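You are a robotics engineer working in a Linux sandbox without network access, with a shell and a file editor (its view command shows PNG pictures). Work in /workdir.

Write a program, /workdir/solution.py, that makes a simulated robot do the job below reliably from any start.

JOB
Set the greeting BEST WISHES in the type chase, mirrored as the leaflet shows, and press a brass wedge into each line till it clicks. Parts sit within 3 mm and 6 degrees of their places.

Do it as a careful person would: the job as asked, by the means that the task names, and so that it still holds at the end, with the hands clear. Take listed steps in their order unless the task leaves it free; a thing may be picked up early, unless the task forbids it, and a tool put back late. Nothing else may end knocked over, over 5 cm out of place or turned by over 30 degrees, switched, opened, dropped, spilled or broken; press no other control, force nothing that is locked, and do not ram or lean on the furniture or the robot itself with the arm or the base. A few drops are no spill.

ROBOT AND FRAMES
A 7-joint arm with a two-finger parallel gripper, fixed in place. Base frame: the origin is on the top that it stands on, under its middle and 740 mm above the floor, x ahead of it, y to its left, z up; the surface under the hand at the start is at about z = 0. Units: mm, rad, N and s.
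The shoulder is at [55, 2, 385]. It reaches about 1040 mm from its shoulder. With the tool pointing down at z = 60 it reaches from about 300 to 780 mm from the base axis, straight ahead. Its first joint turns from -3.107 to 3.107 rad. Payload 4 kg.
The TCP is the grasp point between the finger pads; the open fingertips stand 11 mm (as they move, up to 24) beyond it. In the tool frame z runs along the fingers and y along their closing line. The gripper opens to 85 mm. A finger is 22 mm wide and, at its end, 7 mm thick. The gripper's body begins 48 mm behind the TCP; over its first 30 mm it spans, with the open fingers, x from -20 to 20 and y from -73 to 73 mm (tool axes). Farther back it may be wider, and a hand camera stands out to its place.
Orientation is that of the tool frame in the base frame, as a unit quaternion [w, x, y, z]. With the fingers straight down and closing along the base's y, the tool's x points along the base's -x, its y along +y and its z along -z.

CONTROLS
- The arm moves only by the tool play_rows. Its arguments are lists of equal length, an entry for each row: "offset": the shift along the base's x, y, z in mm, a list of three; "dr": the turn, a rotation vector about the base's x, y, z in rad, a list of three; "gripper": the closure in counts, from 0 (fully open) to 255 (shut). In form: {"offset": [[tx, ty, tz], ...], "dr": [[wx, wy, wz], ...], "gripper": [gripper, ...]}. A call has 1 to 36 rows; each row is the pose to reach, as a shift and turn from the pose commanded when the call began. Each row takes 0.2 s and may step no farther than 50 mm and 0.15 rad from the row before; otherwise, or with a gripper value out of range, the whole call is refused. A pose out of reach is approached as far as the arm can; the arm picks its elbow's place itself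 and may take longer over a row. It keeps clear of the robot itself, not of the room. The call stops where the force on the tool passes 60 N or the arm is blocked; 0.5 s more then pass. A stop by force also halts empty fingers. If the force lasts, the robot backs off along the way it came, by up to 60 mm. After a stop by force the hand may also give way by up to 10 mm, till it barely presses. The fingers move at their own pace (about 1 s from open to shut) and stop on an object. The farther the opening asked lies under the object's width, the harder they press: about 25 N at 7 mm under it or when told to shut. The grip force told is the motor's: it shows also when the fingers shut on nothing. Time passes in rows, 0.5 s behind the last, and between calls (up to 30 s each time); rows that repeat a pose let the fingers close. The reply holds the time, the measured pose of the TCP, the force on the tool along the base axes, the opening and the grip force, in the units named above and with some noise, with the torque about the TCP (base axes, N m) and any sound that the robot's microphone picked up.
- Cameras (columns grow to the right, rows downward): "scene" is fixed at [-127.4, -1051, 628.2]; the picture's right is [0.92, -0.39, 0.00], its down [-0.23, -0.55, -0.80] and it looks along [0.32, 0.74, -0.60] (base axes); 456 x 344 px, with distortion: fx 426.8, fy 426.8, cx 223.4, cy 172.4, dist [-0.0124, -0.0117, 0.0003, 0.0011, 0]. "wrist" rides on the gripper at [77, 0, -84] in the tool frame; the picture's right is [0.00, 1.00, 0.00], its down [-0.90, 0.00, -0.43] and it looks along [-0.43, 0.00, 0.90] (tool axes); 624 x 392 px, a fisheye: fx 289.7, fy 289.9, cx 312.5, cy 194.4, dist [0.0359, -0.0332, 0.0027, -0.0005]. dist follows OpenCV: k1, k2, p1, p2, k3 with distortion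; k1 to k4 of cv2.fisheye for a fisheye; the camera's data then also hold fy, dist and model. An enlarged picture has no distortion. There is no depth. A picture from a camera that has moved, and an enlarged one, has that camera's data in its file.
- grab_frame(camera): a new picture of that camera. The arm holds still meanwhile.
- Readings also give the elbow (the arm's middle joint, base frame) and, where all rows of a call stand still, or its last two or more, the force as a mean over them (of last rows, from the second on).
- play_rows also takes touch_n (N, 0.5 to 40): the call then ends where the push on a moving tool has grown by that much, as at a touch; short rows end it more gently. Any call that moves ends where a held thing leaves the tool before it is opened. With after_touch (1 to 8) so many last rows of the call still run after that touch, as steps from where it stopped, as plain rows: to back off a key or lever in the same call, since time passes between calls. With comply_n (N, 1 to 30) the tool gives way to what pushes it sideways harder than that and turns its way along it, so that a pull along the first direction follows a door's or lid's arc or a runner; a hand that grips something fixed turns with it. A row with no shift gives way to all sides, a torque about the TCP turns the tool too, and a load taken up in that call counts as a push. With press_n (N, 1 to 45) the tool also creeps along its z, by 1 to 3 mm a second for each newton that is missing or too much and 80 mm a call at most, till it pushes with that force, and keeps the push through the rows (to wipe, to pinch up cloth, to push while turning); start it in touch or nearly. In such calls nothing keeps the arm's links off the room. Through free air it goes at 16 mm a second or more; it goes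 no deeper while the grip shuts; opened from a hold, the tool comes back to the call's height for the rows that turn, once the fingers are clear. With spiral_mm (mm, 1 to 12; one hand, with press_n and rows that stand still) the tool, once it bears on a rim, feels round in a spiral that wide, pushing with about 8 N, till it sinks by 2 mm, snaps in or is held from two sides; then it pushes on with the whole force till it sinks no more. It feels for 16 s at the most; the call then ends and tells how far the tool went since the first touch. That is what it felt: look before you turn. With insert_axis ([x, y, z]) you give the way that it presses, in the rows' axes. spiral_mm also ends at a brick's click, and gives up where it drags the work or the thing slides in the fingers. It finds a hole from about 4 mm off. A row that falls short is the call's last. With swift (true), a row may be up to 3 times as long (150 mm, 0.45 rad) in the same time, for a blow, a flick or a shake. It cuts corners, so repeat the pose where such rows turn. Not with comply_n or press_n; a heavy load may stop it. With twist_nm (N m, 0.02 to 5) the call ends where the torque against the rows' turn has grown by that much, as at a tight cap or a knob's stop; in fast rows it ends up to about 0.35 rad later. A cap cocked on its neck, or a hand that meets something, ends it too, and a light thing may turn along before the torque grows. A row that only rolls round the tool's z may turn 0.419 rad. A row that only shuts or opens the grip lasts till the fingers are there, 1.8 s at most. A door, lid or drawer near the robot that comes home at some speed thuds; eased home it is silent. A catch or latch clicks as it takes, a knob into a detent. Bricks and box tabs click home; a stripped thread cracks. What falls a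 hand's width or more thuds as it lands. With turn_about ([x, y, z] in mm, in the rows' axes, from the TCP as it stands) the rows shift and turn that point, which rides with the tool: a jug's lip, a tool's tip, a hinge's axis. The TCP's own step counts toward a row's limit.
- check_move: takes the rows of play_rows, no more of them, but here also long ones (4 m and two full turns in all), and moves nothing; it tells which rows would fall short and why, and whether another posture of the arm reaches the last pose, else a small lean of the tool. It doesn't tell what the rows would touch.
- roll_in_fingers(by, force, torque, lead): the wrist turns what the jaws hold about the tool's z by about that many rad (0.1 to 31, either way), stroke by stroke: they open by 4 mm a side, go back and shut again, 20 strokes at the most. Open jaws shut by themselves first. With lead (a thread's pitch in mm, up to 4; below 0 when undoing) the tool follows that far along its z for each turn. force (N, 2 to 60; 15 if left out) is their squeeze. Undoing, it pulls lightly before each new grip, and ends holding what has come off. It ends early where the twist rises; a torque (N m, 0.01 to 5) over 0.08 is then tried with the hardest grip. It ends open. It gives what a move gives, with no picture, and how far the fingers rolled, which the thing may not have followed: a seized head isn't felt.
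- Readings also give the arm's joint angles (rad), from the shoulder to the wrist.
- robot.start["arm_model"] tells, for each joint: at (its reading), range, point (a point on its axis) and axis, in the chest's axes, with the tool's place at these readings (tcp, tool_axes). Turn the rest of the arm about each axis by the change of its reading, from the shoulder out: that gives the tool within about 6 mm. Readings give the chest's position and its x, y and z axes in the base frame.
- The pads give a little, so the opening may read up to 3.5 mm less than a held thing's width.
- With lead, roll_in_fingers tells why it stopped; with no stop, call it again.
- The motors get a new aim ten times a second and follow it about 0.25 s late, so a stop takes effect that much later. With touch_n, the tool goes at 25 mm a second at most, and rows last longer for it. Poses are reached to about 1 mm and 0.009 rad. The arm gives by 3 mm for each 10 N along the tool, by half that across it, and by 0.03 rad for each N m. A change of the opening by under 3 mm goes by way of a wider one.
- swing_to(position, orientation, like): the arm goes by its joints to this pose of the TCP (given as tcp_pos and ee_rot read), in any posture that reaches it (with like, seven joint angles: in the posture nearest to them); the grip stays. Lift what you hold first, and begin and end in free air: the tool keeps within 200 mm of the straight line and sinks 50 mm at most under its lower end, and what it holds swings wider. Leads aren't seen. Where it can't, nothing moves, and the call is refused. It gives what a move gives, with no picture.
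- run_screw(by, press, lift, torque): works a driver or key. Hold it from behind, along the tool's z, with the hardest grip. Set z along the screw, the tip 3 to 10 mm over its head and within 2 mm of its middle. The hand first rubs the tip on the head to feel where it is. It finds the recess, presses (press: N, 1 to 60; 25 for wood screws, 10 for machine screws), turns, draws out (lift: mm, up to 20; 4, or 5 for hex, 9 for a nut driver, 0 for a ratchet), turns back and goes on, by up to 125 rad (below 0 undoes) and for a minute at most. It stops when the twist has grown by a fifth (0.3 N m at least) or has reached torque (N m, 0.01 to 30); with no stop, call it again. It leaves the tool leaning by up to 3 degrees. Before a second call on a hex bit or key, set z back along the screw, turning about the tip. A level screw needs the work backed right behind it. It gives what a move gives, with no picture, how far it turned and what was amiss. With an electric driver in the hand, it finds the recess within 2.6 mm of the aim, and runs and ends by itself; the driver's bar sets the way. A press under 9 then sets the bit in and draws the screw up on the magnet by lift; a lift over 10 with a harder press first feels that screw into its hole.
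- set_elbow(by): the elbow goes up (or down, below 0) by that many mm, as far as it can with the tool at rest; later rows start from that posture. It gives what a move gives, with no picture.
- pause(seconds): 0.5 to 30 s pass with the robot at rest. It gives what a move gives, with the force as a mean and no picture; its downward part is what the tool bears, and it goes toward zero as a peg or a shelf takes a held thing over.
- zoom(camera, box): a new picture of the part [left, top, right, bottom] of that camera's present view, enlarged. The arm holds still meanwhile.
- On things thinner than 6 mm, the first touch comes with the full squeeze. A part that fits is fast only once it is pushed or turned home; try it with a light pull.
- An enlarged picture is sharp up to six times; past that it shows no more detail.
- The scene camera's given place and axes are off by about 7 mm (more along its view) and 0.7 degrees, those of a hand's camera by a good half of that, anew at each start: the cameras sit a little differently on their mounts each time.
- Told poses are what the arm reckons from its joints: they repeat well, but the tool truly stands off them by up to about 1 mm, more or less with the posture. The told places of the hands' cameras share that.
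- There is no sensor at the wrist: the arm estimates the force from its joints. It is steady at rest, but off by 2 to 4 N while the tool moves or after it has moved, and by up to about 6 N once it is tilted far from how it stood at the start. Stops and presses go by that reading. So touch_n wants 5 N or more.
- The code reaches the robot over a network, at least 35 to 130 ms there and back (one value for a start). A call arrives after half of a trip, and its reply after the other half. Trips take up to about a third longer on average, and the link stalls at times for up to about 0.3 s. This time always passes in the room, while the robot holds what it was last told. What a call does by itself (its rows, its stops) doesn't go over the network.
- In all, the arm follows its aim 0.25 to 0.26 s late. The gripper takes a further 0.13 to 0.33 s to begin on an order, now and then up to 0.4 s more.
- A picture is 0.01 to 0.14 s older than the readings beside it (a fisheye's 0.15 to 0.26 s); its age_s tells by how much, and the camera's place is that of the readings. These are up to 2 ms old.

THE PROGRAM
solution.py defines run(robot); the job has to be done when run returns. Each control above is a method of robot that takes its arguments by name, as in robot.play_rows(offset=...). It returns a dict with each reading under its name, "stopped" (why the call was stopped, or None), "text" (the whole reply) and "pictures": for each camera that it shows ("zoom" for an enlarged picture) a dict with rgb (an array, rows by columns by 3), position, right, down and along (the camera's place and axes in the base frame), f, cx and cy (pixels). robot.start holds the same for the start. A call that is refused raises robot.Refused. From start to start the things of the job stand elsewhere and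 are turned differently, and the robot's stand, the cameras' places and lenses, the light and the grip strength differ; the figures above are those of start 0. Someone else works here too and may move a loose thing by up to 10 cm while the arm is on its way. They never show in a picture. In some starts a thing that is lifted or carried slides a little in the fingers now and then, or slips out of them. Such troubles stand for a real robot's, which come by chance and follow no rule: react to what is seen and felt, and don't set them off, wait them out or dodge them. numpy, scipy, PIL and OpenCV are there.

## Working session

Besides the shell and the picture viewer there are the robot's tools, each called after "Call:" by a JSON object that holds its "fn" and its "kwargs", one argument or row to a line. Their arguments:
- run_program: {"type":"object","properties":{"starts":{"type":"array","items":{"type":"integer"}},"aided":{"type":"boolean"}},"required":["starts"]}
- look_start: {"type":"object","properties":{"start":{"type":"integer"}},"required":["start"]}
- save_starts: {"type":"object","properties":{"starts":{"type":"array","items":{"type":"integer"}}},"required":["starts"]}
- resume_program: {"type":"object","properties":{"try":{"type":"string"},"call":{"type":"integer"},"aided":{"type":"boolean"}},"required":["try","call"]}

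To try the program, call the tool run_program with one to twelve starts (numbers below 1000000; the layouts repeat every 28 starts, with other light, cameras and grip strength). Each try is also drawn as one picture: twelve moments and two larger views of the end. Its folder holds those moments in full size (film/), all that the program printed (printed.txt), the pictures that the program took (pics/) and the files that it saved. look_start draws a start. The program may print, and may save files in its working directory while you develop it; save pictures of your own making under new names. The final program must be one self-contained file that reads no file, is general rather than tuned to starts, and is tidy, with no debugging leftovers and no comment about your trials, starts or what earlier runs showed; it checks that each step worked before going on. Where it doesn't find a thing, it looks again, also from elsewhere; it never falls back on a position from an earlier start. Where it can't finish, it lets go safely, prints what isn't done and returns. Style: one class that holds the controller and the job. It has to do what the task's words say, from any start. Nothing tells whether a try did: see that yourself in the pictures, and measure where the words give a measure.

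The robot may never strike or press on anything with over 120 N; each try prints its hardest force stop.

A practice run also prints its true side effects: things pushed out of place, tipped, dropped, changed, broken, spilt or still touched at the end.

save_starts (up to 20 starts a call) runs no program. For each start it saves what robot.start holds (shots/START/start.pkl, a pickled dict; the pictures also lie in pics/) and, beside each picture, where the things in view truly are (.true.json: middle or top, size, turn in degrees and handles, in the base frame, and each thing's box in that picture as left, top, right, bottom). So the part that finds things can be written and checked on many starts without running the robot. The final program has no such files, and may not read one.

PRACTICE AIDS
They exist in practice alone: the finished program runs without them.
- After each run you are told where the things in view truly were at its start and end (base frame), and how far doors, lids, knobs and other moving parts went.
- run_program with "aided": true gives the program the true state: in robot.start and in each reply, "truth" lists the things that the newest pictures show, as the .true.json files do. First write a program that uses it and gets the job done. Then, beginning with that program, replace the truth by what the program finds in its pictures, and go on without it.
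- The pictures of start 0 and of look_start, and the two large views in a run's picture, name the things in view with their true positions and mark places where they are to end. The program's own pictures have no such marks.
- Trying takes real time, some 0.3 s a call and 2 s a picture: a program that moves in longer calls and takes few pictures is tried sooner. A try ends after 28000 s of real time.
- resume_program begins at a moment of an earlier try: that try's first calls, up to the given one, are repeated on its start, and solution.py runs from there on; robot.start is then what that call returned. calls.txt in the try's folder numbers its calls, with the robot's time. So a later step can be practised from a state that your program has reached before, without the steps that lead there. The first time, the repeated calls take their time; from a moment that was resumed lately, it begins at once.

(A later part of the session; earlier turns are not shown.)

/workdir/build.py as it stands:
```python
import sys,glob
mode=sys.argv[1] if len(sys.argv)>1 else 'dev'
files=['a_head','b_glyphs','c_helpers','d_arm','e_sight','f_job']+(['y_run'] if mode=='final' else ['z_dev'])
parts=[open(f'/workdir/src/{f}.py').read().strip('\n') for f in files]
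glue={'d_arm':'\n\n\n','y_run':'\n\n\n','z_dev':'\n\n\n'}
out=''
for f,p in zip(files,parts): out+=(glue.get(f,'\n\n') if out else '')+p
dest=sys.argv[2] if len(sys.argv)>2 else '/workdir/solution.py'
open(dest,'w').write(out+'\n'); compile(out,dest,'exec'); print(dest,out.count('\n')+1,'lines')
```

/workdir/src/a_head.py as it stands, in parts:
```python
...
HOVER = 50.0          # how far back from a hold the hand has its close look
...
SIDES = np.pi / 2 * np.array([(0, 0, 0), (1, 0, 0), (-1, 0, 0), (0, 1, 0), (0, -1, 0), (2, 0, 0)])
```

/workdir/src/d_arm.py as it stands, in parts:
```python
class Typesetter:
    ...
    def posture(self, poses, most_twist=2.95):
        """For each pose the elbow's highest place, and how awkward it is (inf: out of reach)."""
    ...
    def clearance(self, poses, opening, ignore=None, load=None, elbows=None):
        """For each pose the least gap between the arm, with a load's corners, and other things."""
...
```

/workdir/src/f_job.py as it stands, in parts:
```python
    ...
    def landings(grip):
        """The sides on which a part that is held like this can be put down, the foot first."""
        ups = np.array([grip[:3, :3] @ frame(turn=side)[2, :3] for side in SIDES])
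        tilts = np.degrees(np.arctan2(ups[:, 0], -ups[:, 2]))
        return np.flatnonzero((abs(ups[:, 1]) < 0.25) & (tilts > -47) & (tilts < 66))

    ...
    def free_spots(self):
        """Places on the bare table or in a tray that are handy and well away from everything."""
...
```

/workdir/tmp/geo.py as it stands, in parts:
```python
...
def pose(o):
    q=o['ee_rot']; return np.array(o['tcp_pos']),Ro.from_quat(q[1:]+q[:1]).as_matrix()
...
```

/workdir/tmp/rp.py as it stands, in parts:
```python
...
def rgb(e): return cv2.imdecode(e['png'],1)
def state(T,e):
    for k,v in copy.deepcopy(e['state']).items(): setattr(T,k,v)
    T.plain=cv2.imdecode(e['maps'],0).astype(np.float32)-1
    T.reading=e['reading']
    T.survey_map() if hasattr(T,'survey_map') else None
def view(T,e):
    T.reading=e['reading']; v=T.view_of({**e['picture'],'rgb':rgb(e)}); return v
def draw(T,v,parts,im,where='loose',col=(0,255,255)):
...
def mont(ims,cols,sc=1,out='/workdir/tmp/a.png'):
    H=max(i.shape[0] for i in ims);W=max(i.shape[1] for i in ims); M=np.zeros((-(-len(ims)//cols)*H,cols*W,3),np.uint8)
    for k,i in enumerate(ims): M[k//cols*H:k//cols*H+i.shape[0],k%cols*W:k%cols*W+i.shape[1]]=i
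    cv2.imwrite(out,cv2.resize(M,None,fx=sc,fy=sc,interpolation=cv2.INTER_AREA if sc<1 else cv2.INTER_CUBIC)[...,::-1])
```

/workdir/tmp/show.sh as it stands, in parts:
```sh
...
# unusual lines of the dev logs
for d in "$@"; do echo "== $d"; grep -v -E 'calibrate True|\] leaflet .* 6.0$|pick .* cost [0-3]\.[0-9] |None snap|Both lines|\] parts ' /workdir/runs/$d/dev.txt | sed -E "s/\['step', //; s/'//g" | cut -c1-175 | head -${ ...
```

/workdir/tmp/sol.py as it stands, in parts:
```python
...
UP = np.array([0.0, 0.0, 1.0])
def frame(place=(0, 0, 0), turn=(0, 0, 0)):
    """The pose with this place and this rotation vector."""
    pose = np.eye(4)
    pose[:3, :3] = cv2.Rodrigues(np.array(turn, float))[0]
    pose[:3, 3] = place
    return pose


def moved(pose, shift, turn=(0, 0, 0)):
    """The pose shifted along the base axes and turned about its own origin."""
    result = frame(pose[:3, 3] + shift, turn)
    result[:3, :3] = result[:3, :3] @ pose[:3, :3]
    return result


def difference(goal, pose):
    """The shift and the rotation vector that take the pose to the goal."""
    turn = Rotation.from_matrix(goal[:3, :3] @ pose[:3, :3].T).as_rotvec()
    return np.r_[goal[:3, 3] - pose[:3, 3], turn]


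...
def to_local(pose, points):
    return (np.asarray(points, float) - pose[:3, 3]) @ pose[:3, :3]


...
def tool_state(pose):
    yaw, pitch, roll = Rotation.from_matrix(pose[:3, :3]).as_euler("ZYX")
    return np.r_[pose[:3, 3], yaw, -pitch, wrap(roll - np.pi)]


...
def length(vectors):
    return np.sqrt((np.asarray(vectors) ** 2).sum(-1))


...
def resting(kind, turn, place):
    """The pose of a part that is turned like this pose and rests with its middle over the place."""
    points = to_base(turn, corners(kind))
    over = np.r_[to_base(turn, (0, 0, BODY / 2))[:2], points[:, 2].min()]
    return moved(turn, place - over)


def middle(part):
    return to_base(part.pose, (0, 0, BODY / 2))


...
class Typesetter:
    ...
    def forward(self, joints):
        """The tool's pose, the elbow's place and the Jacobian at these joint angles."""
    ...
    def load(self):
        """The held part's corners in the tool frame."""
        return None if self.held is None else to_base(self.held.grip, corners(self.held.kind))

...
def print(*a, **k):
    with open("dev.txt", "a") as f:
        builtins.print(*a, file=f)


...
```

```bash
cd /workdir && tail -n +71 runs/012_start11/dev.txt | sed -E "s/\['step', //; s/'//g" | grep -v "touch None" | cut -c1-150 | awk 'NR<30 || NR%12==0' | head -60; echo; cut -c1-170 runs/012_start24/dev.txt | sed -E "s/\['step', //; s/'//g" | head -24
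```

```text
[934s #203] put_down W
[944s #207] pick W [101.1, -439.8, -0.1] yaw 104.4 tilt 0.1 score 0.82 cost 4.0 open 40 tool [-76.0, -0.0, 0.0]
[950s #207] put_down W
[961s #211] pick W [100.9, -440.3, -0.1] yaw 104.7 tilt 0.2 score 0.81 cost 4.1 open 40 tool [-75.0, -0.0, -0.0]
[967s #211] put_down W
[977s #215] pick W [100.4, -440.2, -0.0] yaw 105.0 tilt 0.2 score 0.83 cost 4.0 open 40 tool [-75.0, -0.0, 0.0]
[983s #215] put_down W
[994s #219] pick W [100.2, -440.7, -0.1] yaw 104.4 tilt 0.1 score 0.83 cost 4.0 open 40 tool [-76.0, -0.0, -0.0]
[1000s #219] put_down W
[1011s #223] pick W [100.5, -440.1, -0.0] yaw 104.8 tilt 0.3 score 0.82 cost 4.1 open 40 tool [-75.0, -0.0, -0.0]
[1017s #223] put_down W
[1027s #227] pick W [99.8, -440.7, -0.1] yaw 104.8 tilt 0.1 score 0.81 cost 4.0 open 40 tool [-75.0, -0.0, -0.0]
[1033s #227] put_down W
[1044s #231] pick W [100.8, -440.1, -0.0] yaw 105.3 tilt 0.3 score 0.83 cost 4.0 open 40 tool [-75.0, -0.0, -0.0]
[1050s #231] put_down W
[1061s #235] pick W [101.0, -440.8, -0.0] yaw 104.8 tilt 0.4 score 0.81 cost 4.0 open 40 tool [-75.0, -0.0, 0.0]
[1067s #235] put_down W
[1078s #239] pick W [101.0, -440.3, -0.1] yaw 105.1 tilt 0.1 score 0.82 cost 4.0 open 40 tool [-75.0, -0.0, 0.0]
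[1084s #239] put_down W
[1094s #243] pick W [100.4, -440.7, -0.1] yaw 104.6 tilt 0.2 score 0.78 cost 4.0 open 40 tool [-75.0, -0.0, -0.0]
[1100s #243] put_down W
[1111s #247] pick W [100.2, -440.0, -0.0] yaw 105.1 tilt 0.1 score 0.82 cost 4.0 open 40 tool [-75.0, -0.0, -0.0]
[1117s #247] put_down W
[1128s #251] pick W [100.7, -440.4, -0.1] yaw 105.1 tilt 0.1 score 0.81 cost 4.0 open 40 tool [-75.0, -0.0, -0.0]
[1134s #251] put_down W
[1145s #255] pick W [100.5, -440.4, -0.1] yaw 104.8 tilt 0.1 score 0.83 cost 4.0 open 40 tool [-75.0, -0.0, -0.0]
[1151s #255] put_down W
[1162s #259] pick W [100.8, -441.3, -0.1] yaw 104.9 tilt 0.2 score 0.82 cost 4.0 open 40 tool [-75.0, -0.0, -0.0]
[1168s #259] put_down W
[1214s #276] pick W [100.6, -440.6, -0.0] yaw 105.0 tilt 0.5 score 0.82 cost 4.0 open 40 tool [-75.0, -0.0, 0.0]
[1314s #300] pick W [100.4, -440.5, -0.0] yaw 104.8 tilt 0.2 score 0.82 cost 4.1 open 40 tool [-75.0, -0.0, -0.0]
[1414s #324] pick W [101.8, -441.2, -0.1] yaw 105.3 tilt 0.2 score 0.77 cost 4.0 open 40 tool [-75.0, -0.0, 0.0]
[1514s #348] pick W [100.6, -440.9, -0.0] yaw 105.1 tilt 0.4 score 0.83 cost 4.0 open 40 tool [-75.0, -0.0, 0.0]
[1614s #372] pick W [100.7, -440.1, -0.0] yaw 105.0 tilt 0.4 score 0.82 cost 4.0 open 40 tool [-75.0, -0.0, -0.0]
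[1713s #396] pick W [100.5, -440.9, -0.0] yaw 104.8 tilt 0.3 score 0.82 cost 4.1 open 40 tool [-75.0, 0.0, 0.0]
[1812s #420] pick W [100.1, -440.0, 0.0] yaw 104.8 tilt 0.5 score 0.82 cost 4.1 open 40 tool [-75.0, -0.0, -0.0]
[1913s #444] pick W [100.4, -439.9, -0.2] yaw 104.8 tilt 0.1 score 0.8 cost 4.0 open 40 tool [-75.0, -0.0, -0.0]
Not done: the E in line 2 is not in its place

[21s #6] calibrate True [2.2, -0.49, -3.26] [-0.32, 0.31, 0.06] [408.0, -268.2, -0.0] yaw 48.9 tilt 0.0 balance [0.07, -0.03, 0.0]
[26s #7] leaflet [516.9, -98.3, 0.0] yaw -45.0 tilt 0.0 -> [515.7, -109.5, -0.0] yaw -46.2 tilt 0.0 6.0
[55s #60] parts T:0.77 H:0.73 I:0.72 E:0.70 S:0.70 S:0.71 R:0.75 wedge:0.82 S:0.74 B:0.74 wedge:0.80 E:0.80 W:0.72 flower:0.77 A:0.80 flower:0.84
[63s #61] pick flower [258.2, -307.8, -0.1] yaw 31.5 tilt 0.1 score 0.79 cost 0.8 open 40 tool [31.0, 0.0, 0.0]
[88s #65] pick B [487.6, -365.9, 3.8] yaw -56.7 tilt 0.3 score 0.81 cost 0.2 open 40 tool [-57.0, -0.0, 0.0]
[114s #69] pick E [320.1, -26.0, 3.7] yaw -174.2 tilt 0.1 score 0.75 cost 1.8 open 40 tool [6.0, 0.0, 0.0]
[143s #73] pick S [308.8, -364.8, -0.1] yaw 127.9 tilt 0.2 score 0.79 cost 0.3 open 40 tool [-52.0, -0.0, 0.0]
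[173s #77] pick T [218.5, 134.1, 0.1] yaw -115.3 tilt 0.0 score 0.86 cost 5.3 open 36 tool [155.0, 30.0, 0.0]
[179s #77] put_down T
[189s #80]   ! stopped in row 3: touch None F [2.9, -1.7, 3.8] at [342.9, 170.4, 30.9] w 20.5  put_down, put_down, glide]
[201s #81] pick T [339.6, 181.1, -0.2] yaw -165.1 tilt 0.1 score 0.74 cost 0.9 open 40 tool [15.0, -0.0, -0.0]
[208s #81] unwind [0.408, 0.744, -0.22, 2.231, -2.435, -0.23, 2.136]
Setback: there is no clear way
[208s #81] unwind [0.408, 0.744, -0.22, 2.231, -2.435, -0.23, 2.136]
Setback: there is no clear way
[208s #81] unwind [0.408, 0.744, -0.22, 2.231, -2.435, -0.23, 2.136]
Setback: there is no clear way
[208s #81] unwind [0.408, 0.744, -0.22, 2.231, -2.435, -0.23, 2.136]
Setback: there is no clear way
[208s #81] unwind [0.408, 0.744, -0.22, 2.231, -2.435, -0.23, 2.136]
Setback: there is no clear way
[208s #81] unwind [0.408, 0.744, -0.22, 2.231, -2.435, -0.23, 2.136]
Setback: there is no clear way
[208s #81] unwind [0.408, 0.744, -0.22, 2.231, -2.435, -0.23, 2.136]
```

```bash
cd /workdir && ls runs/012_start11 runs/012_start11/film | head -40; cat tmp/feas2.py
```

```text
runs/012_start11:
calls.txt
dev.txt
film
film.png
pics
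printed.txt
solution.py
start.pkl
views.pkl

runs/012_start11/film:
00_0s.png
01_41s.png
02_92s.png
03_156s.png
04_280s.png
05_471s.png
06_737s.png
07_910s.png
08_1120s.png
09_1377s.png
10_1695s.png
11_1980s.png
from rp import *
runs=sys.argv[1:] or ['009_start3','009_start9','009_start11']+[f'010_start{s}' for s in (35,16,19,21,25,27)]
for run in runs:
    s=int(run.split('start')[1]); T,L=load(run); state(T,L[-1]); T.parts=truth(s); out=[]; t0=time.time()
    for p in T.parts:
        slot=([q for q in T.slots if q.kind==p.kind]+[None])[0]
        if slot is None: continue
        h=T.choose_hold(p,slot); loc=R_(to_local(T.leaflet,p.pose[:3,3])[:2],0); r=round(length(p.pose[:2,3]-(55,0)))
        if h is None: out.append(f"{p.kind} NONE {loc} r{r} yaw{np.degrees(wrap(heading(p.pose[:3,0])-heading(T.leaflet[:3,0]))):.0f}")
        elif h.pull is not None: out.append(f"{p.kind} DRAG gap {T.clearance(h.pose[None],0,p)[0]:.0f} {loc} t{R_(np.degrees(tool_state(h.pose)[4:]),0)} pull {R_(h.pull@T.leaflet[:3,:2],0)}")
        elif h.cost>7: out.append(f"{p.kind} c{h.cost:.1f} t{R_(np.degrees(tool_state(h.pose)[4:]),0)} turn{R_(np.degrees(difference(h.pose@h.grip,p.pose)[3:]),0)} reach{length(h.pose[:3,3]-T.hand*h.pose[:3,2]-T.shoulder):.0f} o{h.opening-h.width:.0f} {loc} r{r}")
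    bad=[]
    for slot in T.slots:
        for yaw in (0,np.pi):
            grip=np.linalg.inv(tool_poses([0,0,35,yaw,0,0])[0]); P=T.over_slot(slot,grip)
            if not np.isfinite(T.posture(P)[1]).all() or T.clearance(P,30).min()<=0: bad.append((slot.number,round(yaw)))
    print(s,'base',R_(to_local(T.leaflet,(55,0,0))[:2],0),'; '.join(out),'bad',bad,round(time.time()-t0,1))
```

View /workdir/runs/012_start11/film.png

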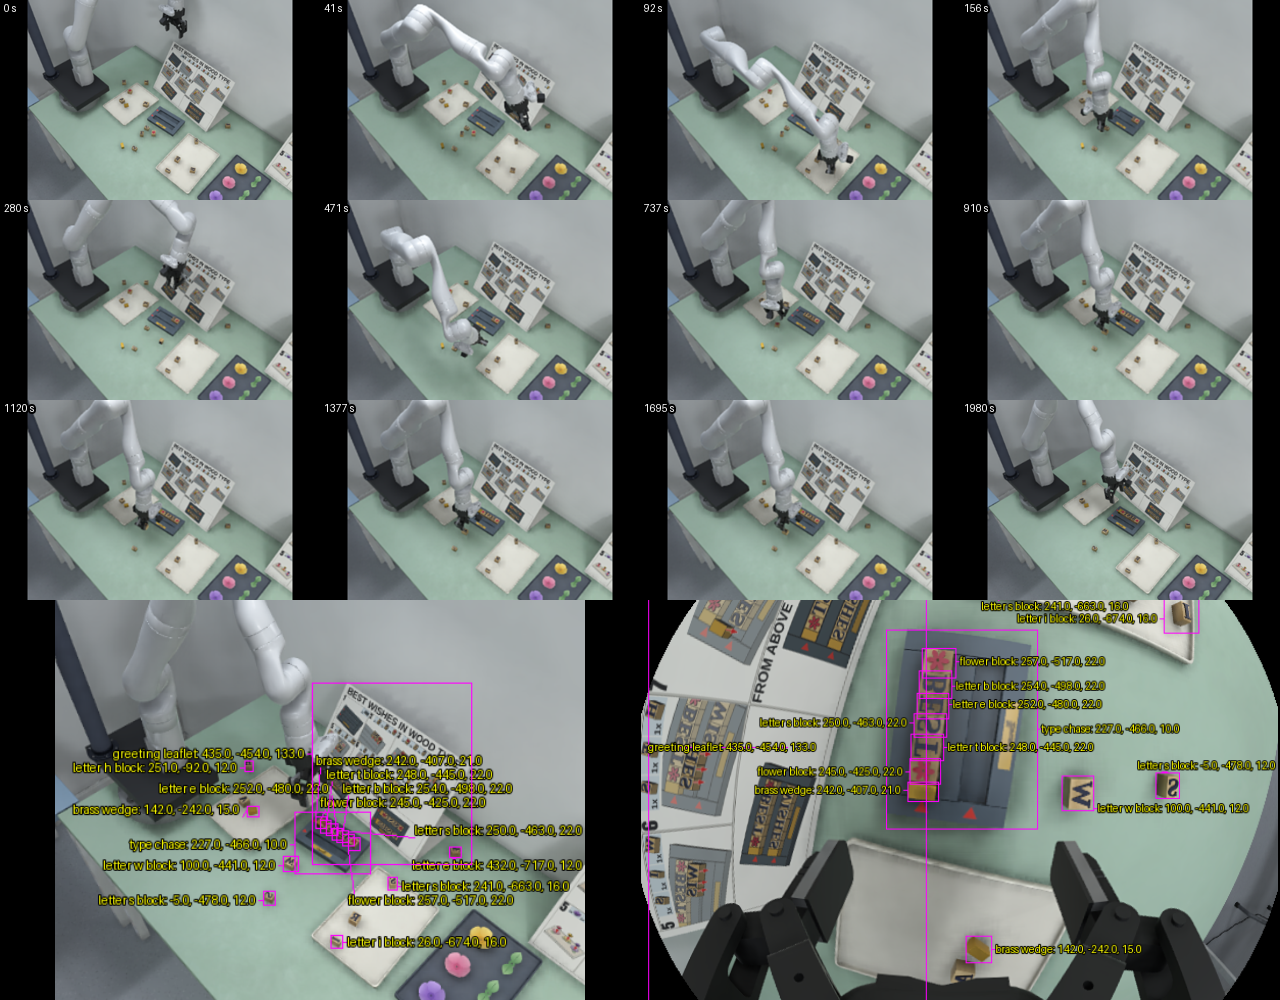

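```bash
cd /workdir && python3 build.py dev tmp/sol.py && cd tmp && cat > t12.py <<'E'
from rp import *
T,L=load('012_start24'); e=L[80]; state(T,e)
print(T.joint_range.round(2).tolist())
for i in range(76,81): print(i,L[i]['by'][-3:],L[i]['reading']['joint angles'],L[i]['reading']['tcp_pos'])
j=np.array([0.408,0.744,-0.22,2.231,-2.435,-0.23,2.136]); pose,elbow,J=T.forward(j); print(P_(pose),elbow)
for dz in range(0,301,30):
    goal=moved(pose,dz*UP)
    for share in (0.34,.5,1,1):
        p,el,J=T.forward(j); j=j+share*np.linalg.pinv(J)@difference(goal,p)
    print(dz,j.round(2))
E
python3 t12.py; grep -n "" ../runs/012_start24/calls.txt | sed -n '175,215p' | cut -c1-140
```

```text
tmp/sol.py 1910 lines
[[-3.05, 3.05], [-2.2, 2.2], [-3.05, 3.05], [0.03, 2.53], [-3.05, 3.05], [-2.04, 2.04], [-3.05, 3.05]]
76 ['attempt', 'step', 'fetch'] [-0.536, 1.283, -1.047, 2.206, 0.993, 0.829, 1.489] [250.3, 119.8, 73.4]
77 ['put_down', 'see_hold', 'see_hold'] [-0.487, 1.26, -1.025, 2.276, 1.031, 0.747, 1.396] [226.5, 130.4, 75.2]
78 ['step', 'put_down', 'put_down'] [-0.36, 0.986, -0.527, 2.241, -0.653, 0.19, 2.499] [342.4, 170.6, 76.7]
79 ['put_down', 'see_hold', 'see_hold'] [-0.36, 0.986, -0.527, 2.241, -0.653, 0.19, 2.499] [342.4, 170.6, 76.7]
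80 ['attempt', 'step', 'fetch'] [0.384, 0.728, -0.246, 2.229, -2.466, -0.257, 2.173] [342.2, 180.5, 87.5]
[342.6, 181.9, 81.0] yaw 14.8 tilt 179.9 [322.74331392 107.78155451 695.45807514]
0 [ 0.41  0.74 -0.22  2.23 -2.44 -0.23  2.14]
30 [ 0.33  0.67 -0.33  2.22 -2.49 -0.34  2.19]
60 [ 0.25  0.6  -0.43  2.21 -2.55 -0.44  2.25]
90 [ 0.18  0.54 -0.52  2.18 -2.63 -0.54  2.31]
120 [ 0.12  0.47 -0.59  2.15 -2.7  -0.64  2.38]
150 [ 0.07  0.41 -0.65  2.11 -2.77 -0.73  2.44]
180 [ 0.02  0.35 -0.7   2.06 -2.84 -0.83  2.5 ]
210 [-0.02  0.29 -0.73  2.01 -2.9  -0.92  2.56]
240 [-0.06  0.24 -0.75  1.95 -2.95 -1.02  2.61]
270 [-0.08  0.2  -0.77  1.89 -2.99 -1.11  2.66]
300 [-0.1   0.16 -0.77  1.82 -3.02 -1.21  2.7 ]
175:175 206.4 s play_rows
176:176 207.6 s play_rows
177:177 237.7 s zoom
178:178 239.0 s play_rows
179:179 239.1 s zoom
180:180 239.3 s zoom
181:181 240.2 s play_rows
182:182 242.1 s play_rows
183:183 243.3 s play_rows
184:184 244.5 s play_rows
185:185 249.2 s play_rows
186:186 250.8 s play_rows
187:187 250.9 s zoom
```

```bash
cd /workdir/tmp && cat > t13.py <<'E'
from rp import *
T,L=load('012_start11'); e=L[102]; print(e['by']); state(T,e)
print(T.landings(T.held.grip), T.held.grip.round(2))
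spots=T.free_spots(); print(len(spots), spots[:3], spots[-3:])
grip, back = np.linalg.inv(T.held.grip), frame(-HOVER * UP)
for spot in spots[::15]:
    side=0
    places = np.array([resting(T.held.kind, frame(turn=yaw * UP) @ frame(turn=SIDES[side]), spot) for yaw in np.radians(np.arange(0, 360, 15))])
    poses = places @ grip
    costs = T.posture(poses)[1] + T.posture(poses @ back)[1]
    lifted = poses + np.outer((0, 0, 6, 0), (0, 0, 0, 1))
    room = np.minimum(T.clearance(lifted, T.held.width + 16), T.clearance(poses @ back, T.held.width + 16))
    print(spot, R_(np.degrees(tool_state(poses[0])[4:])), ' '.join(f"{c:.1f}/{r:.0f}" for c,r in zip(costs,room) if np.isfinite(c)))
E
python3 t13.py
```

```text
['step', 'put_down', 'put_down', 'see_hold', 'see_hold']
[0 1] [[ 0.000e+00 -5.000e-01  8.700e-01 -7.600e+00]
 [-1.000e+00 -0.000e+00  0.000e+00 -1.000e-02]
 [ 0.000e+00 -8.700e-01 -5.000e-01  2.715e+01]
 [ 0.000e+00  0.000e+00  0.000e+00  1.000e+00]]
150 [[ 120. -540.    0.]
 [ 100. -520.    0.]
 [ 120. -560.    0.]] [[-200. -360.    0.]
 [-180. -320.    0.]
 [-100. -420.    0.]]
[ 120. -540.    0.] [60.1, 0.0] 0.4/-4 0.4/5 0.2/5 0.2/5 0.3/-3 0.4/5 0.4/5 0.5/5 0.4/-62 0.4/-47 0.4/-14 0.3/-1 0.2/-1 0.2/4
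[  40. -560.    0.] [60.1, 0.0] 0.1/5 0.1/5 0.2/3 0.3/5 0.3/5 0.4/5 0.4/5 0.4/5 0.4/5 0.3/5 0.3/5 0.2/4 0.1/5
[ -40. -580.    0.] [60.1, 0.0] 0.1/5 0.2/5 0.2/5 0.3/5 0.4/5 0.4/5 1.8/5 0.4/5 0.3/5 0.3/5 0.2/5 0.1/3 0.0/-4
[ -80. -580.    0.] [60.1, 0.0] 0.1/5 0.2/5 0.3/5 0.3/5 0.4/5 0.4/5 1.0/5 0.4/5 0.3/5 0.3/5 0.2/-3 0.1/-4 0.0/5
[-100. -580.    0.] [60.1, 0.0] 0.1/5 0.2/5 0.3/5 0.3/5 0.4/5 1.0/5 0.8/5 0.4/5 0.3/5 0.3/5 0.2/-3 0.1/5 0.0/5
[-140. -540.    0.] [60.1, 0.0] 0.1/5 0.2/5 0.3/5 0.3/5 0.4/5 1.0/5 0.4/5 0.4/5 0.3/5 0.2/5 0.2/5 0.1/5 0.0/5
[-160. -520.    0.] [60.1, 0.0] 0.2/5 0.2/5 0.3/5 0.4/5 0.4/5 1.1/5 1.0/5 0.4/5 0.3/5 0.3/5 0.2/5 0.2/5 0.1/5 0.1/5
[-180. -540.    0.] [60.1, 0.0] 0.2/5 0.2/5 0.3/5 0.3/5 0.4/5 0.4/5 0.3/5 0.3/5 0.2/5 0.1/5 0.0/5 0.1/5
[-120. -580.    0.] [60.1, 0.0] 0.1/5 0.2/5 0.3/5 0.3/5 0.4/5 2.0/5 0.6/5 0.4/5 0.3/5 0.3/5 0.2/5 0.1/5 0.0/5
[-140. -300.    0.] [60.1, 0.0] 1.2/5 0.4/5 0.4/5 0.4/5 0.5/5 0.5/5 0.5/5 0.9/5 1.3/5 0.5/5 0.5/5 0.5/5 0.4/5 0.4/5 0.4/5 0.3/5
```

```bash
cd /workdir && grep -n "" runs/012_start24/calls.txt | sed -n '140,177p' | cut -c1-60 | tr '\n' ';'; cat > solution.py <<'E'
import numpy as np
def run(robot):
    print(robot.start["joint angles"], robot.start["tcp_pos"])
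    def go(off,n):
        rows=[(np.array(off)*(i+1)/n).tolist() for i in range(n)]
        c=robot.check_move(offset=rows,dr=[[0,0,0]]*n,gripper=[207]*n); print("check",{k:v for k,v in c.items() if k!="pictures"})
        r=robot.play_rows(offset=rows,dr=[[0,0,0]]*n,gripper=[207]*n); print(r["stopped"],r["joint angles"],r["tcp_pos"],r["elbow"],"OUT" if "out of reach" in r["text"] else "")
        return r
    go([0,0,300],8)
    go([0,-200,0],6)
    r=go([0,-200,0],6)
    r=robot.swing_to(position=r["tcp_pos"],orientation=r["ee_rot"],like=[-0.6,0.3,0,1.6,0,1.2,0]); print(r["text"])
E
```

```text
140:140 147.9 s play_rows;141:141 149.1 s play_rows;142:142 152.2 s play_rows;143:143 152.3 s zoom;144:144 152.4 s zoom;145:145 153.3 s play_rows;146:146 154.6 s play_rows;147:147 156.2 s play_rows;148:148 157.9 s play_rows;149:149 159.1 s play_rows;150:150 160.5 s play_rows;151:151 160.6 s zoom;152:152 161.7 s play_rows;153:153 166.2 s play_rows;154:154 171.2 s play_rows;155:155 171.3 s zoom;156:156 172.6 s play_rows;157:157 175.4 s play_rows;158:158 177.4 s play_rows;159:159 178.6 s play_rows;160:160 178.7 s zoom;161:161 182.6 s set_elbow;162:162 186.0 s play_rows;163:163 186.1 s zoom;164:164 186.3 s zoom;165:165 187.2 s play_rows;166:166 189.1 s play_rows;167:167 190.5 s play_rows;168:168 191.7 s play_rows;169:169 193.1 s play_rows;170:170 195.1 s set_elbow;171:171 200.1 s play_rows;172:172 200.2 s zoom;173:173 201.4 s play_rows;174:174 204.2 s play_rows;175:175 206.4 s play_rows;176:176 207.6 s play_rows;177:177 237.7 s zoom;
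```

Call:
{"fn": "resume_program", "kwargs": {
  "try": "012_start24",
  "call": 176
}}

```text
start 24: the program crashed; ended at 214 s after 7 calls; force stops 0; side effects: gt sort04 is still touched; picture: runs/013_start24/film.png
truly, at the start (base frame, mm): type chase middle [408.0, -268.0, 10.0], turned 49.0 degrees; flower block middle [243.0, -98.0, 16.0], turned -144.0 degrees; letter b block middle [487.0, -366.0, 16.0], turned -57.0 degrees; letter e block middle [320.0, -26.0, 16.0], turned -174.0 degrees; letter s block middle [323.0, -419.0, 12.0], turned 15.0 degrees; letter t block middle [218.0, 135.0, 12.0], turned -115.0 degrees; flower block middle [259.0, -307.0, 12.0], turned 31.0 degrees; letter w block middle [228.0, -368.0, 12.0], turned -132.0 degrees; letter i block middle [465.0, -117.0, 12.0], turned 173.0 degrees; letter s block middle [309.0, -365.0, 12.0], turned 128.0 degrees; letter h block middle [133.0, 46.0, 12.0], turned 10.0 degrees; letter e block middle [730.0, -302.0, 12.0], turned -93.0 degrees; letter s block middle [543.0, -209.0, 12.0], turned -46.0 degrees; brass wedge middle [297.0, -244.0, 11.0], turned -111.0 degrees; brass wedge middle [692.0, -421.0, 11.0], turned 156.0 degrees; letter r block middle [520.0, -382.0, 16.0], turned -37.0 degrees
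truly, at the end (base frame, mm): type chase middle [408.0, -268.0, 10.0], turned 49.0 degrees; flower block middle [243.0, -98.0, 16.0], turned -144.0 degrees; letter b block middle [414.0, -227.0, 22.0], turned 49.0 degrees; letter e block middle [402.0, -241.0, 22.0], turned 49.0 degrees; letter s block middle [323.0, -419.0, 12.0], turned 15.0 degrees; letter t block middle [340.0, -219.0, 356.0], turned -165.0 degrees; flower block middle [427.0, -213.0, 22.0], turned 49.0 degrees; letter w block middle [228.0, -368.0, 12.0], turned -132.0 degrees; letter i block middle [465.0, -117.0, 12.0], turned 173.0 degrees; letter s block middle [391.0, -253.0, 22.0], turned 49.0 degrees; letter h block middle [133.0, 46.0, 12.0], turned 10.0 degrees; letter e block middle [730.0, -302.0, 12.0], turned -93.0 degrees; letter s block middle [543.0, -209.0, 12.0], turned -46.0 degrees; brass wedge middle [297.0, -244.0, 11.0], turned -111.0 degrees; brass wedge middle [692.0, -421.0, 11.0], turned 156.0 degrees; cream type tray middle [260.0, -79.0, 6.0], turned -45.0 degrees
[0.408, 0.744, -0.22, 2.231, -2.435, -0.23, 2.136] [342.6, 181.8, 80.6]
check {'stopped': None, 'text': 'every row is in reach', 'every row is in reach': ''}
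None [-0.442, 0.318, -1.286, 1.813, -2.82, -1.251, 2.466] [342.5, 181.8, 380.5] [169.0, -63.1, 786.0] 
check {'stopped': None, 'text': 'every row is in reach', 'every row is in reach': ''}
None [-1.274, 0.63, -1.874, 1.946, -2.538, -1.435, 2.644] [342.2, -17.9, 381.0] [118.1, -236.8, 728.0] 
check {'stopped': None, 'text': 'every row is in reach', 'every row is in reach': ''}
None [-1.539, 0.946, -1.911, 1.758, -2.255, -1.728, 3.014] [342.7, -218.1, 380.8] [56.9, -338.1, 635.9] 
Traceback (most recent call last):
  File "solution.py", line 12, in run
    r=robot.swing_to(position=r["tcp_pos"],orientation=r["ee_rot"],like=[-0.6,0.3,0,1.6,0,1.2,0]); print(r["text"])
Refused: it found no way there; nothing moved
```

```bash
cd /workdir/tmp && cat > t14.py <<'E'
from rp import *
T,L=load('012_start11'); ims=[]
for i in range(72,102):
    e=L[i]; nx=L[i+1]; state(T,nx); 
    near=[p for p in T.parts if length(middle(p)-T.chase[:3,3])<150]
    print(i,e['by'][-3:],[(p.kind,round(p.score,2),R_(to_local(T.chase,middle(p)),0),R_(T.chase[:3,:3].T@p.pose[:3,2],1)) for p in near])
    if i in (73,75,77,79,81,83,85,89,91): v=view(T,e); ims.append(draw(T,v,near,rgb(e)))
mont(ims,3,0.7)
E
python3 t14.py | cut -c1-260
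```

```text
72 ['step', 'scan', 'look'] [('S', 0.7, [-49.0, -101.0, 10.0], [0.0, 0.0, 1.0])]
73 ['attempt', 'step', 'scan'] [('S', 0.7, [-49.0, -101.0, 10.0], [0.0, 0.0, 1.0])]
74 ['attempt', 'step', 'scan'] [('S', 0.7, [-49.0, -101.0, 10.0], [0.0, 0.0, 1.0]), ('E', 0.8, [-13.0, -23.0, 22.0], [0.0, -1.0, 0.0])]
75 ['attempt', 'step', 'scan'] [('S', 0.7, [-49.0, -101.0, 10.0], [0.0, 0.0, 1.0]), ('E', 0.8, [-13.0, -23.0, 22.0], [0.0, -1.0, 0.0])]
76 ['attempt', 'step', 'scan'] [('S', 0.7, [-49.0, -101.0, 10.0], [0.0, 0.0, 1.0]), ('E', 0.8, [-13.0, -23.0, 22.0], [0.0, -1.0, 0.0])]
77 ['attempt', 'step', 'fetch'] [('S', 0.7, [-49.0, -101.0, 10.0], [0.0, 0.0, 1.0]), ('E', 0.8, [-13.0, -23.0, 22.0], [0.0, -1.0, 0.0]), ('E', 0.56, [-11.0, -9.0, 16.0], [1.0, -0.1, 0.0])]
78 ['attempt', 'step', 'fetch'] [('S', 0.7, [-49.0, -101.0, 10.0], [0.0, 0.0, 1.0]), ('E', 0.8, [-13.0, -23.0, 22.0], [0.0, -1.0, 0.0]), ('E', 0.65, [-9.0, -8.0, 15.0], [1.0, -0.1, 0.0])]
79 ['attempt', 'step', 'fetch'] [('S', 0.7, [-49.0, -101.0, 10.0], [0.0, 0.0, 1.0]), ('E', 0.8, [-13.0, -23.0, 22.0], [0.0, -1.0, 0.0]), ('E', 0.76, [-11.0, 4.0, 8.0], [1.0, -0.0, 0.0])]
80 ['fetch', 'scan', 'look'] [('S', 0.7, [-49.0, -101.0, 10.0], [0.0, 0.0, 1.0]), ('E', 0.8, [-12.0, -22.0, 22.0], [0.0, -1.0, 0.0]), ('E', 0.76, [-11.0, 5.0, 8.0], [1.0, -0.0, 0.0])]
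81 ['step', 'fetch', 'scan'] [('S', 0.7, [-49.0, -101.0, 10.0], [0.0, 0.0, 1.0]), ('E', 0.8, [-12.0, -22.0, 22.0], [0.0, -1.0, 0.0]), ('E', 0.76, [-11.0, 5.0, 8.0], [1.0, -0.0, 0.0])]
82 ['step', 'fetch', 'scan'] [('S', 0.7, [-49.0, -101.0, 10.0], [0.0, 0.0, 1.0]), ('E', 0.8, [-12.0, -22.0, 22.0], [0.0, -1.0, 0.0]), ('E', 0.76, [-11.0, 5.0, 8.0], [1.0, -0.0, 0.0])]
83 ['step', 'fetch', 'scan'] [('S', 0.7, [-49.0, -101.0, 10.0], [0.0, 0.0, 1.0]), ('E', 0.8, [-12.0, -22.0, 22.0], [0.0, -1.0, 0.0]), ('E', 0.76, [-11.0, 5.0, 8.0], [1.0, -0.0, 0.0])]
84 ['step', 'fetch', 'scan'] [('S', 0.7, [-49.0, -101.0, 10.0], [0.0, 0.0, 1.0]), ('E', 0.8, [-12.0, -22.0, 22.0], [0.0, -1.0, 0.0]), ('E', 0.76, [-11.0, 5.0, 8.0], [1.0, -0.0, 0.0])]
85 ['step', 'fetch', 'scan'] [('S', 0.7, [-49.0, -101.0, 10.0], [0.0, 0.0, 1.0]), ('E', 0.83, [-12.0, -22.0, 22.0], [-0.0, -1.0, 0.0])]
86 ['attempt', 'step', 'fetch'] [('S', 0.7, [-49.0, -101.0, 10.0], [0.0, 0.0, 1.0]), ('E', 0.83, [-12.0, -22.0, 22.0], [-0.0, -1.0, 0.0]), ('E', 0.64, [-15.0, -7.0, 15.0], [-1.0, -0.1, 0.0])]
87 ['attempt', 'step', 'fetch'] [('S', 0.7, [-49.0, -101.0, 10.0], [0.0, 0.0, 1.0]), ('E', 0.83, [-12.0, -22.0, 22.0], [-0.0, -1.0, 0.0]), ('E', 0.65, [-15.0, -7.0, 14.0], [-1.0, -0.1, 0.0])]
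88 ['attempt', 'step', 'fetch'] [('S', 0.7, [-49.0, -101.0, 10.0], [0.0, 0.0, 1.0]), ('E', 0.83, [-12.0, -22.0, 22.0], [-0.0, -1.0, 0.0]), ('E', 0.65, [-15.0, -7.0, 14.0], [-1.0, -0.1, 0.0])]
89 ['attempt', 'step', 'fetch'] [('S', 0.7, [-49.0, -101.0, 10.0], [0.0, 0.0, 1.0]), ('E', 0.83, [-12.0, -22.0, 22.0], [-0.0, -1.0, 0.0]), ('E', 0.65, [-15.0, -7.0, 14.0], [-1.0, -0.1, 0.0])]
90 ['attempt', 'step', 'fetch'] [('S', 0.7, [-49.0, -101.0, 10.0], [0.0, 0.0, 1.0]), ('E', 0.65, [-15.0, -7.0, 14.0], [-1.0, -0.1, 0.0]), ('E', 0.68, [-12.0, -20.0, 21.0], [-0.0, -1.0, 0.0])]
91 ['attempt', 'step', 'fetch'] [('S', 0.7, [-49.0, -101.0, 10.0], [0.0, 0.0, 1.0]), ('E', 0.65, [-15.0, -7.0, 14.0], [-1.0, -0.1, 0.0])]
92 ['put_down', 'see_hold', 'see_hold'] [('S', 0.7, [-49.0, -101.0, 10.0], [0.0, 0.0, 1.0]), ('E', 0.65, [-15.0, -7.0, 14.0], [-1.0, -0.1, 0.0])]
93 ['step', 'put_down', 'put_down'] [('S', 0.7, [-49.0, -101.0, 10.0], [0.0, 0.0, 1.0]), ('E', 0.65, [-15.0, -7.0, 14.0], [-1.0, -0.1, 0.0])]
94 ['put_down', 'see_hold', 'see_hold'] [('S', 0.7, [-49.0, -101.0, 10.0], [0.0, 0.0, 1.0]), ('E', 0.65, [-15.0, -7.0, 14.0], [-1.0, -0.1, 0.0]), ('E', 0.55, [58.0, -116.0, 11.0], [0.1, -1.0, 0.0])]
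95 ['choose_part', 'scan', 'look'] [('S', 0.7, [-49.0, -101.0, 10.0], [0.0, 0.0, 1.0]), ('E', 0.65, [-15.0, -7.0, 14.0], [-1.0, -0.1, 0.0]), ('E', 0.55, [58.0, -116.0, 11.0], [0.1, -1.0, -0.0])]
96 ['fetch', 'choose_part', 'scan'] [('S', 0.7, [-49.0, -101.0, 10.0], [0.0, 0.0, 1.0]), ('E', 0.65, [-15.0, -7.0, 14.0], [-1.0, -0.1, 0.0]), ('E', 0.74, [58.0, -116.0, 11.0], [0.1, -1.0, 0.0])]
97 ['fetch', 'choose_part', 'scan'] [('S', 0.7, [-49.0, -101.0, 10.0], [0.0, 0.0, 1.0]), ('E', 0.65, [-15.0, -7.0, 14.0], [-1.0, -0.1, 0.0]), ('E', 0.74, [58.0, -116.0, 11.0], [0.1, -1.0, 0.0])]
98 ['fetch', 'choose_part', 'scan'] [('S', 0.7, [-49.0, -101.0, 10.0], [0.0, 0.0, 1.0]), ('E', 0.65, [-15.0, -7.0, 14.0], [-1.0, -0.1, 0.0]), ('E', 0.74, [58.0, -116.0, 11.0], [0.1, -1.0, 0.0])]
99 ['fetch', 'choose_part', 'scan'] [('S', 0.7, [-49.0, -101.0, 10.0], [0.0, 0.0, 1.0]), ('E', 0.65, [-15.0, -7.0, 14.0], [-1.0, -0.1, 0.0]), ('E', 0.74, [58.0, -116.0, 11.0], [0.1, -1.0, 0.0])]
100 ['fetch', 'choose_part', 'scan'] [('S', 0.7, [-49.0, -101.0, 10.0], [0.0, 0.0, 1.0]), ('E', 0.74, [58.0, -116.0, 11.0], [0.1, -1.0, 0.0])]
101 ['attempt', 'step', 'fetch'] [('S', 0.7, [-49.0, -101.0, 10.0], [0.0, 0.0, 1.0])]
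```

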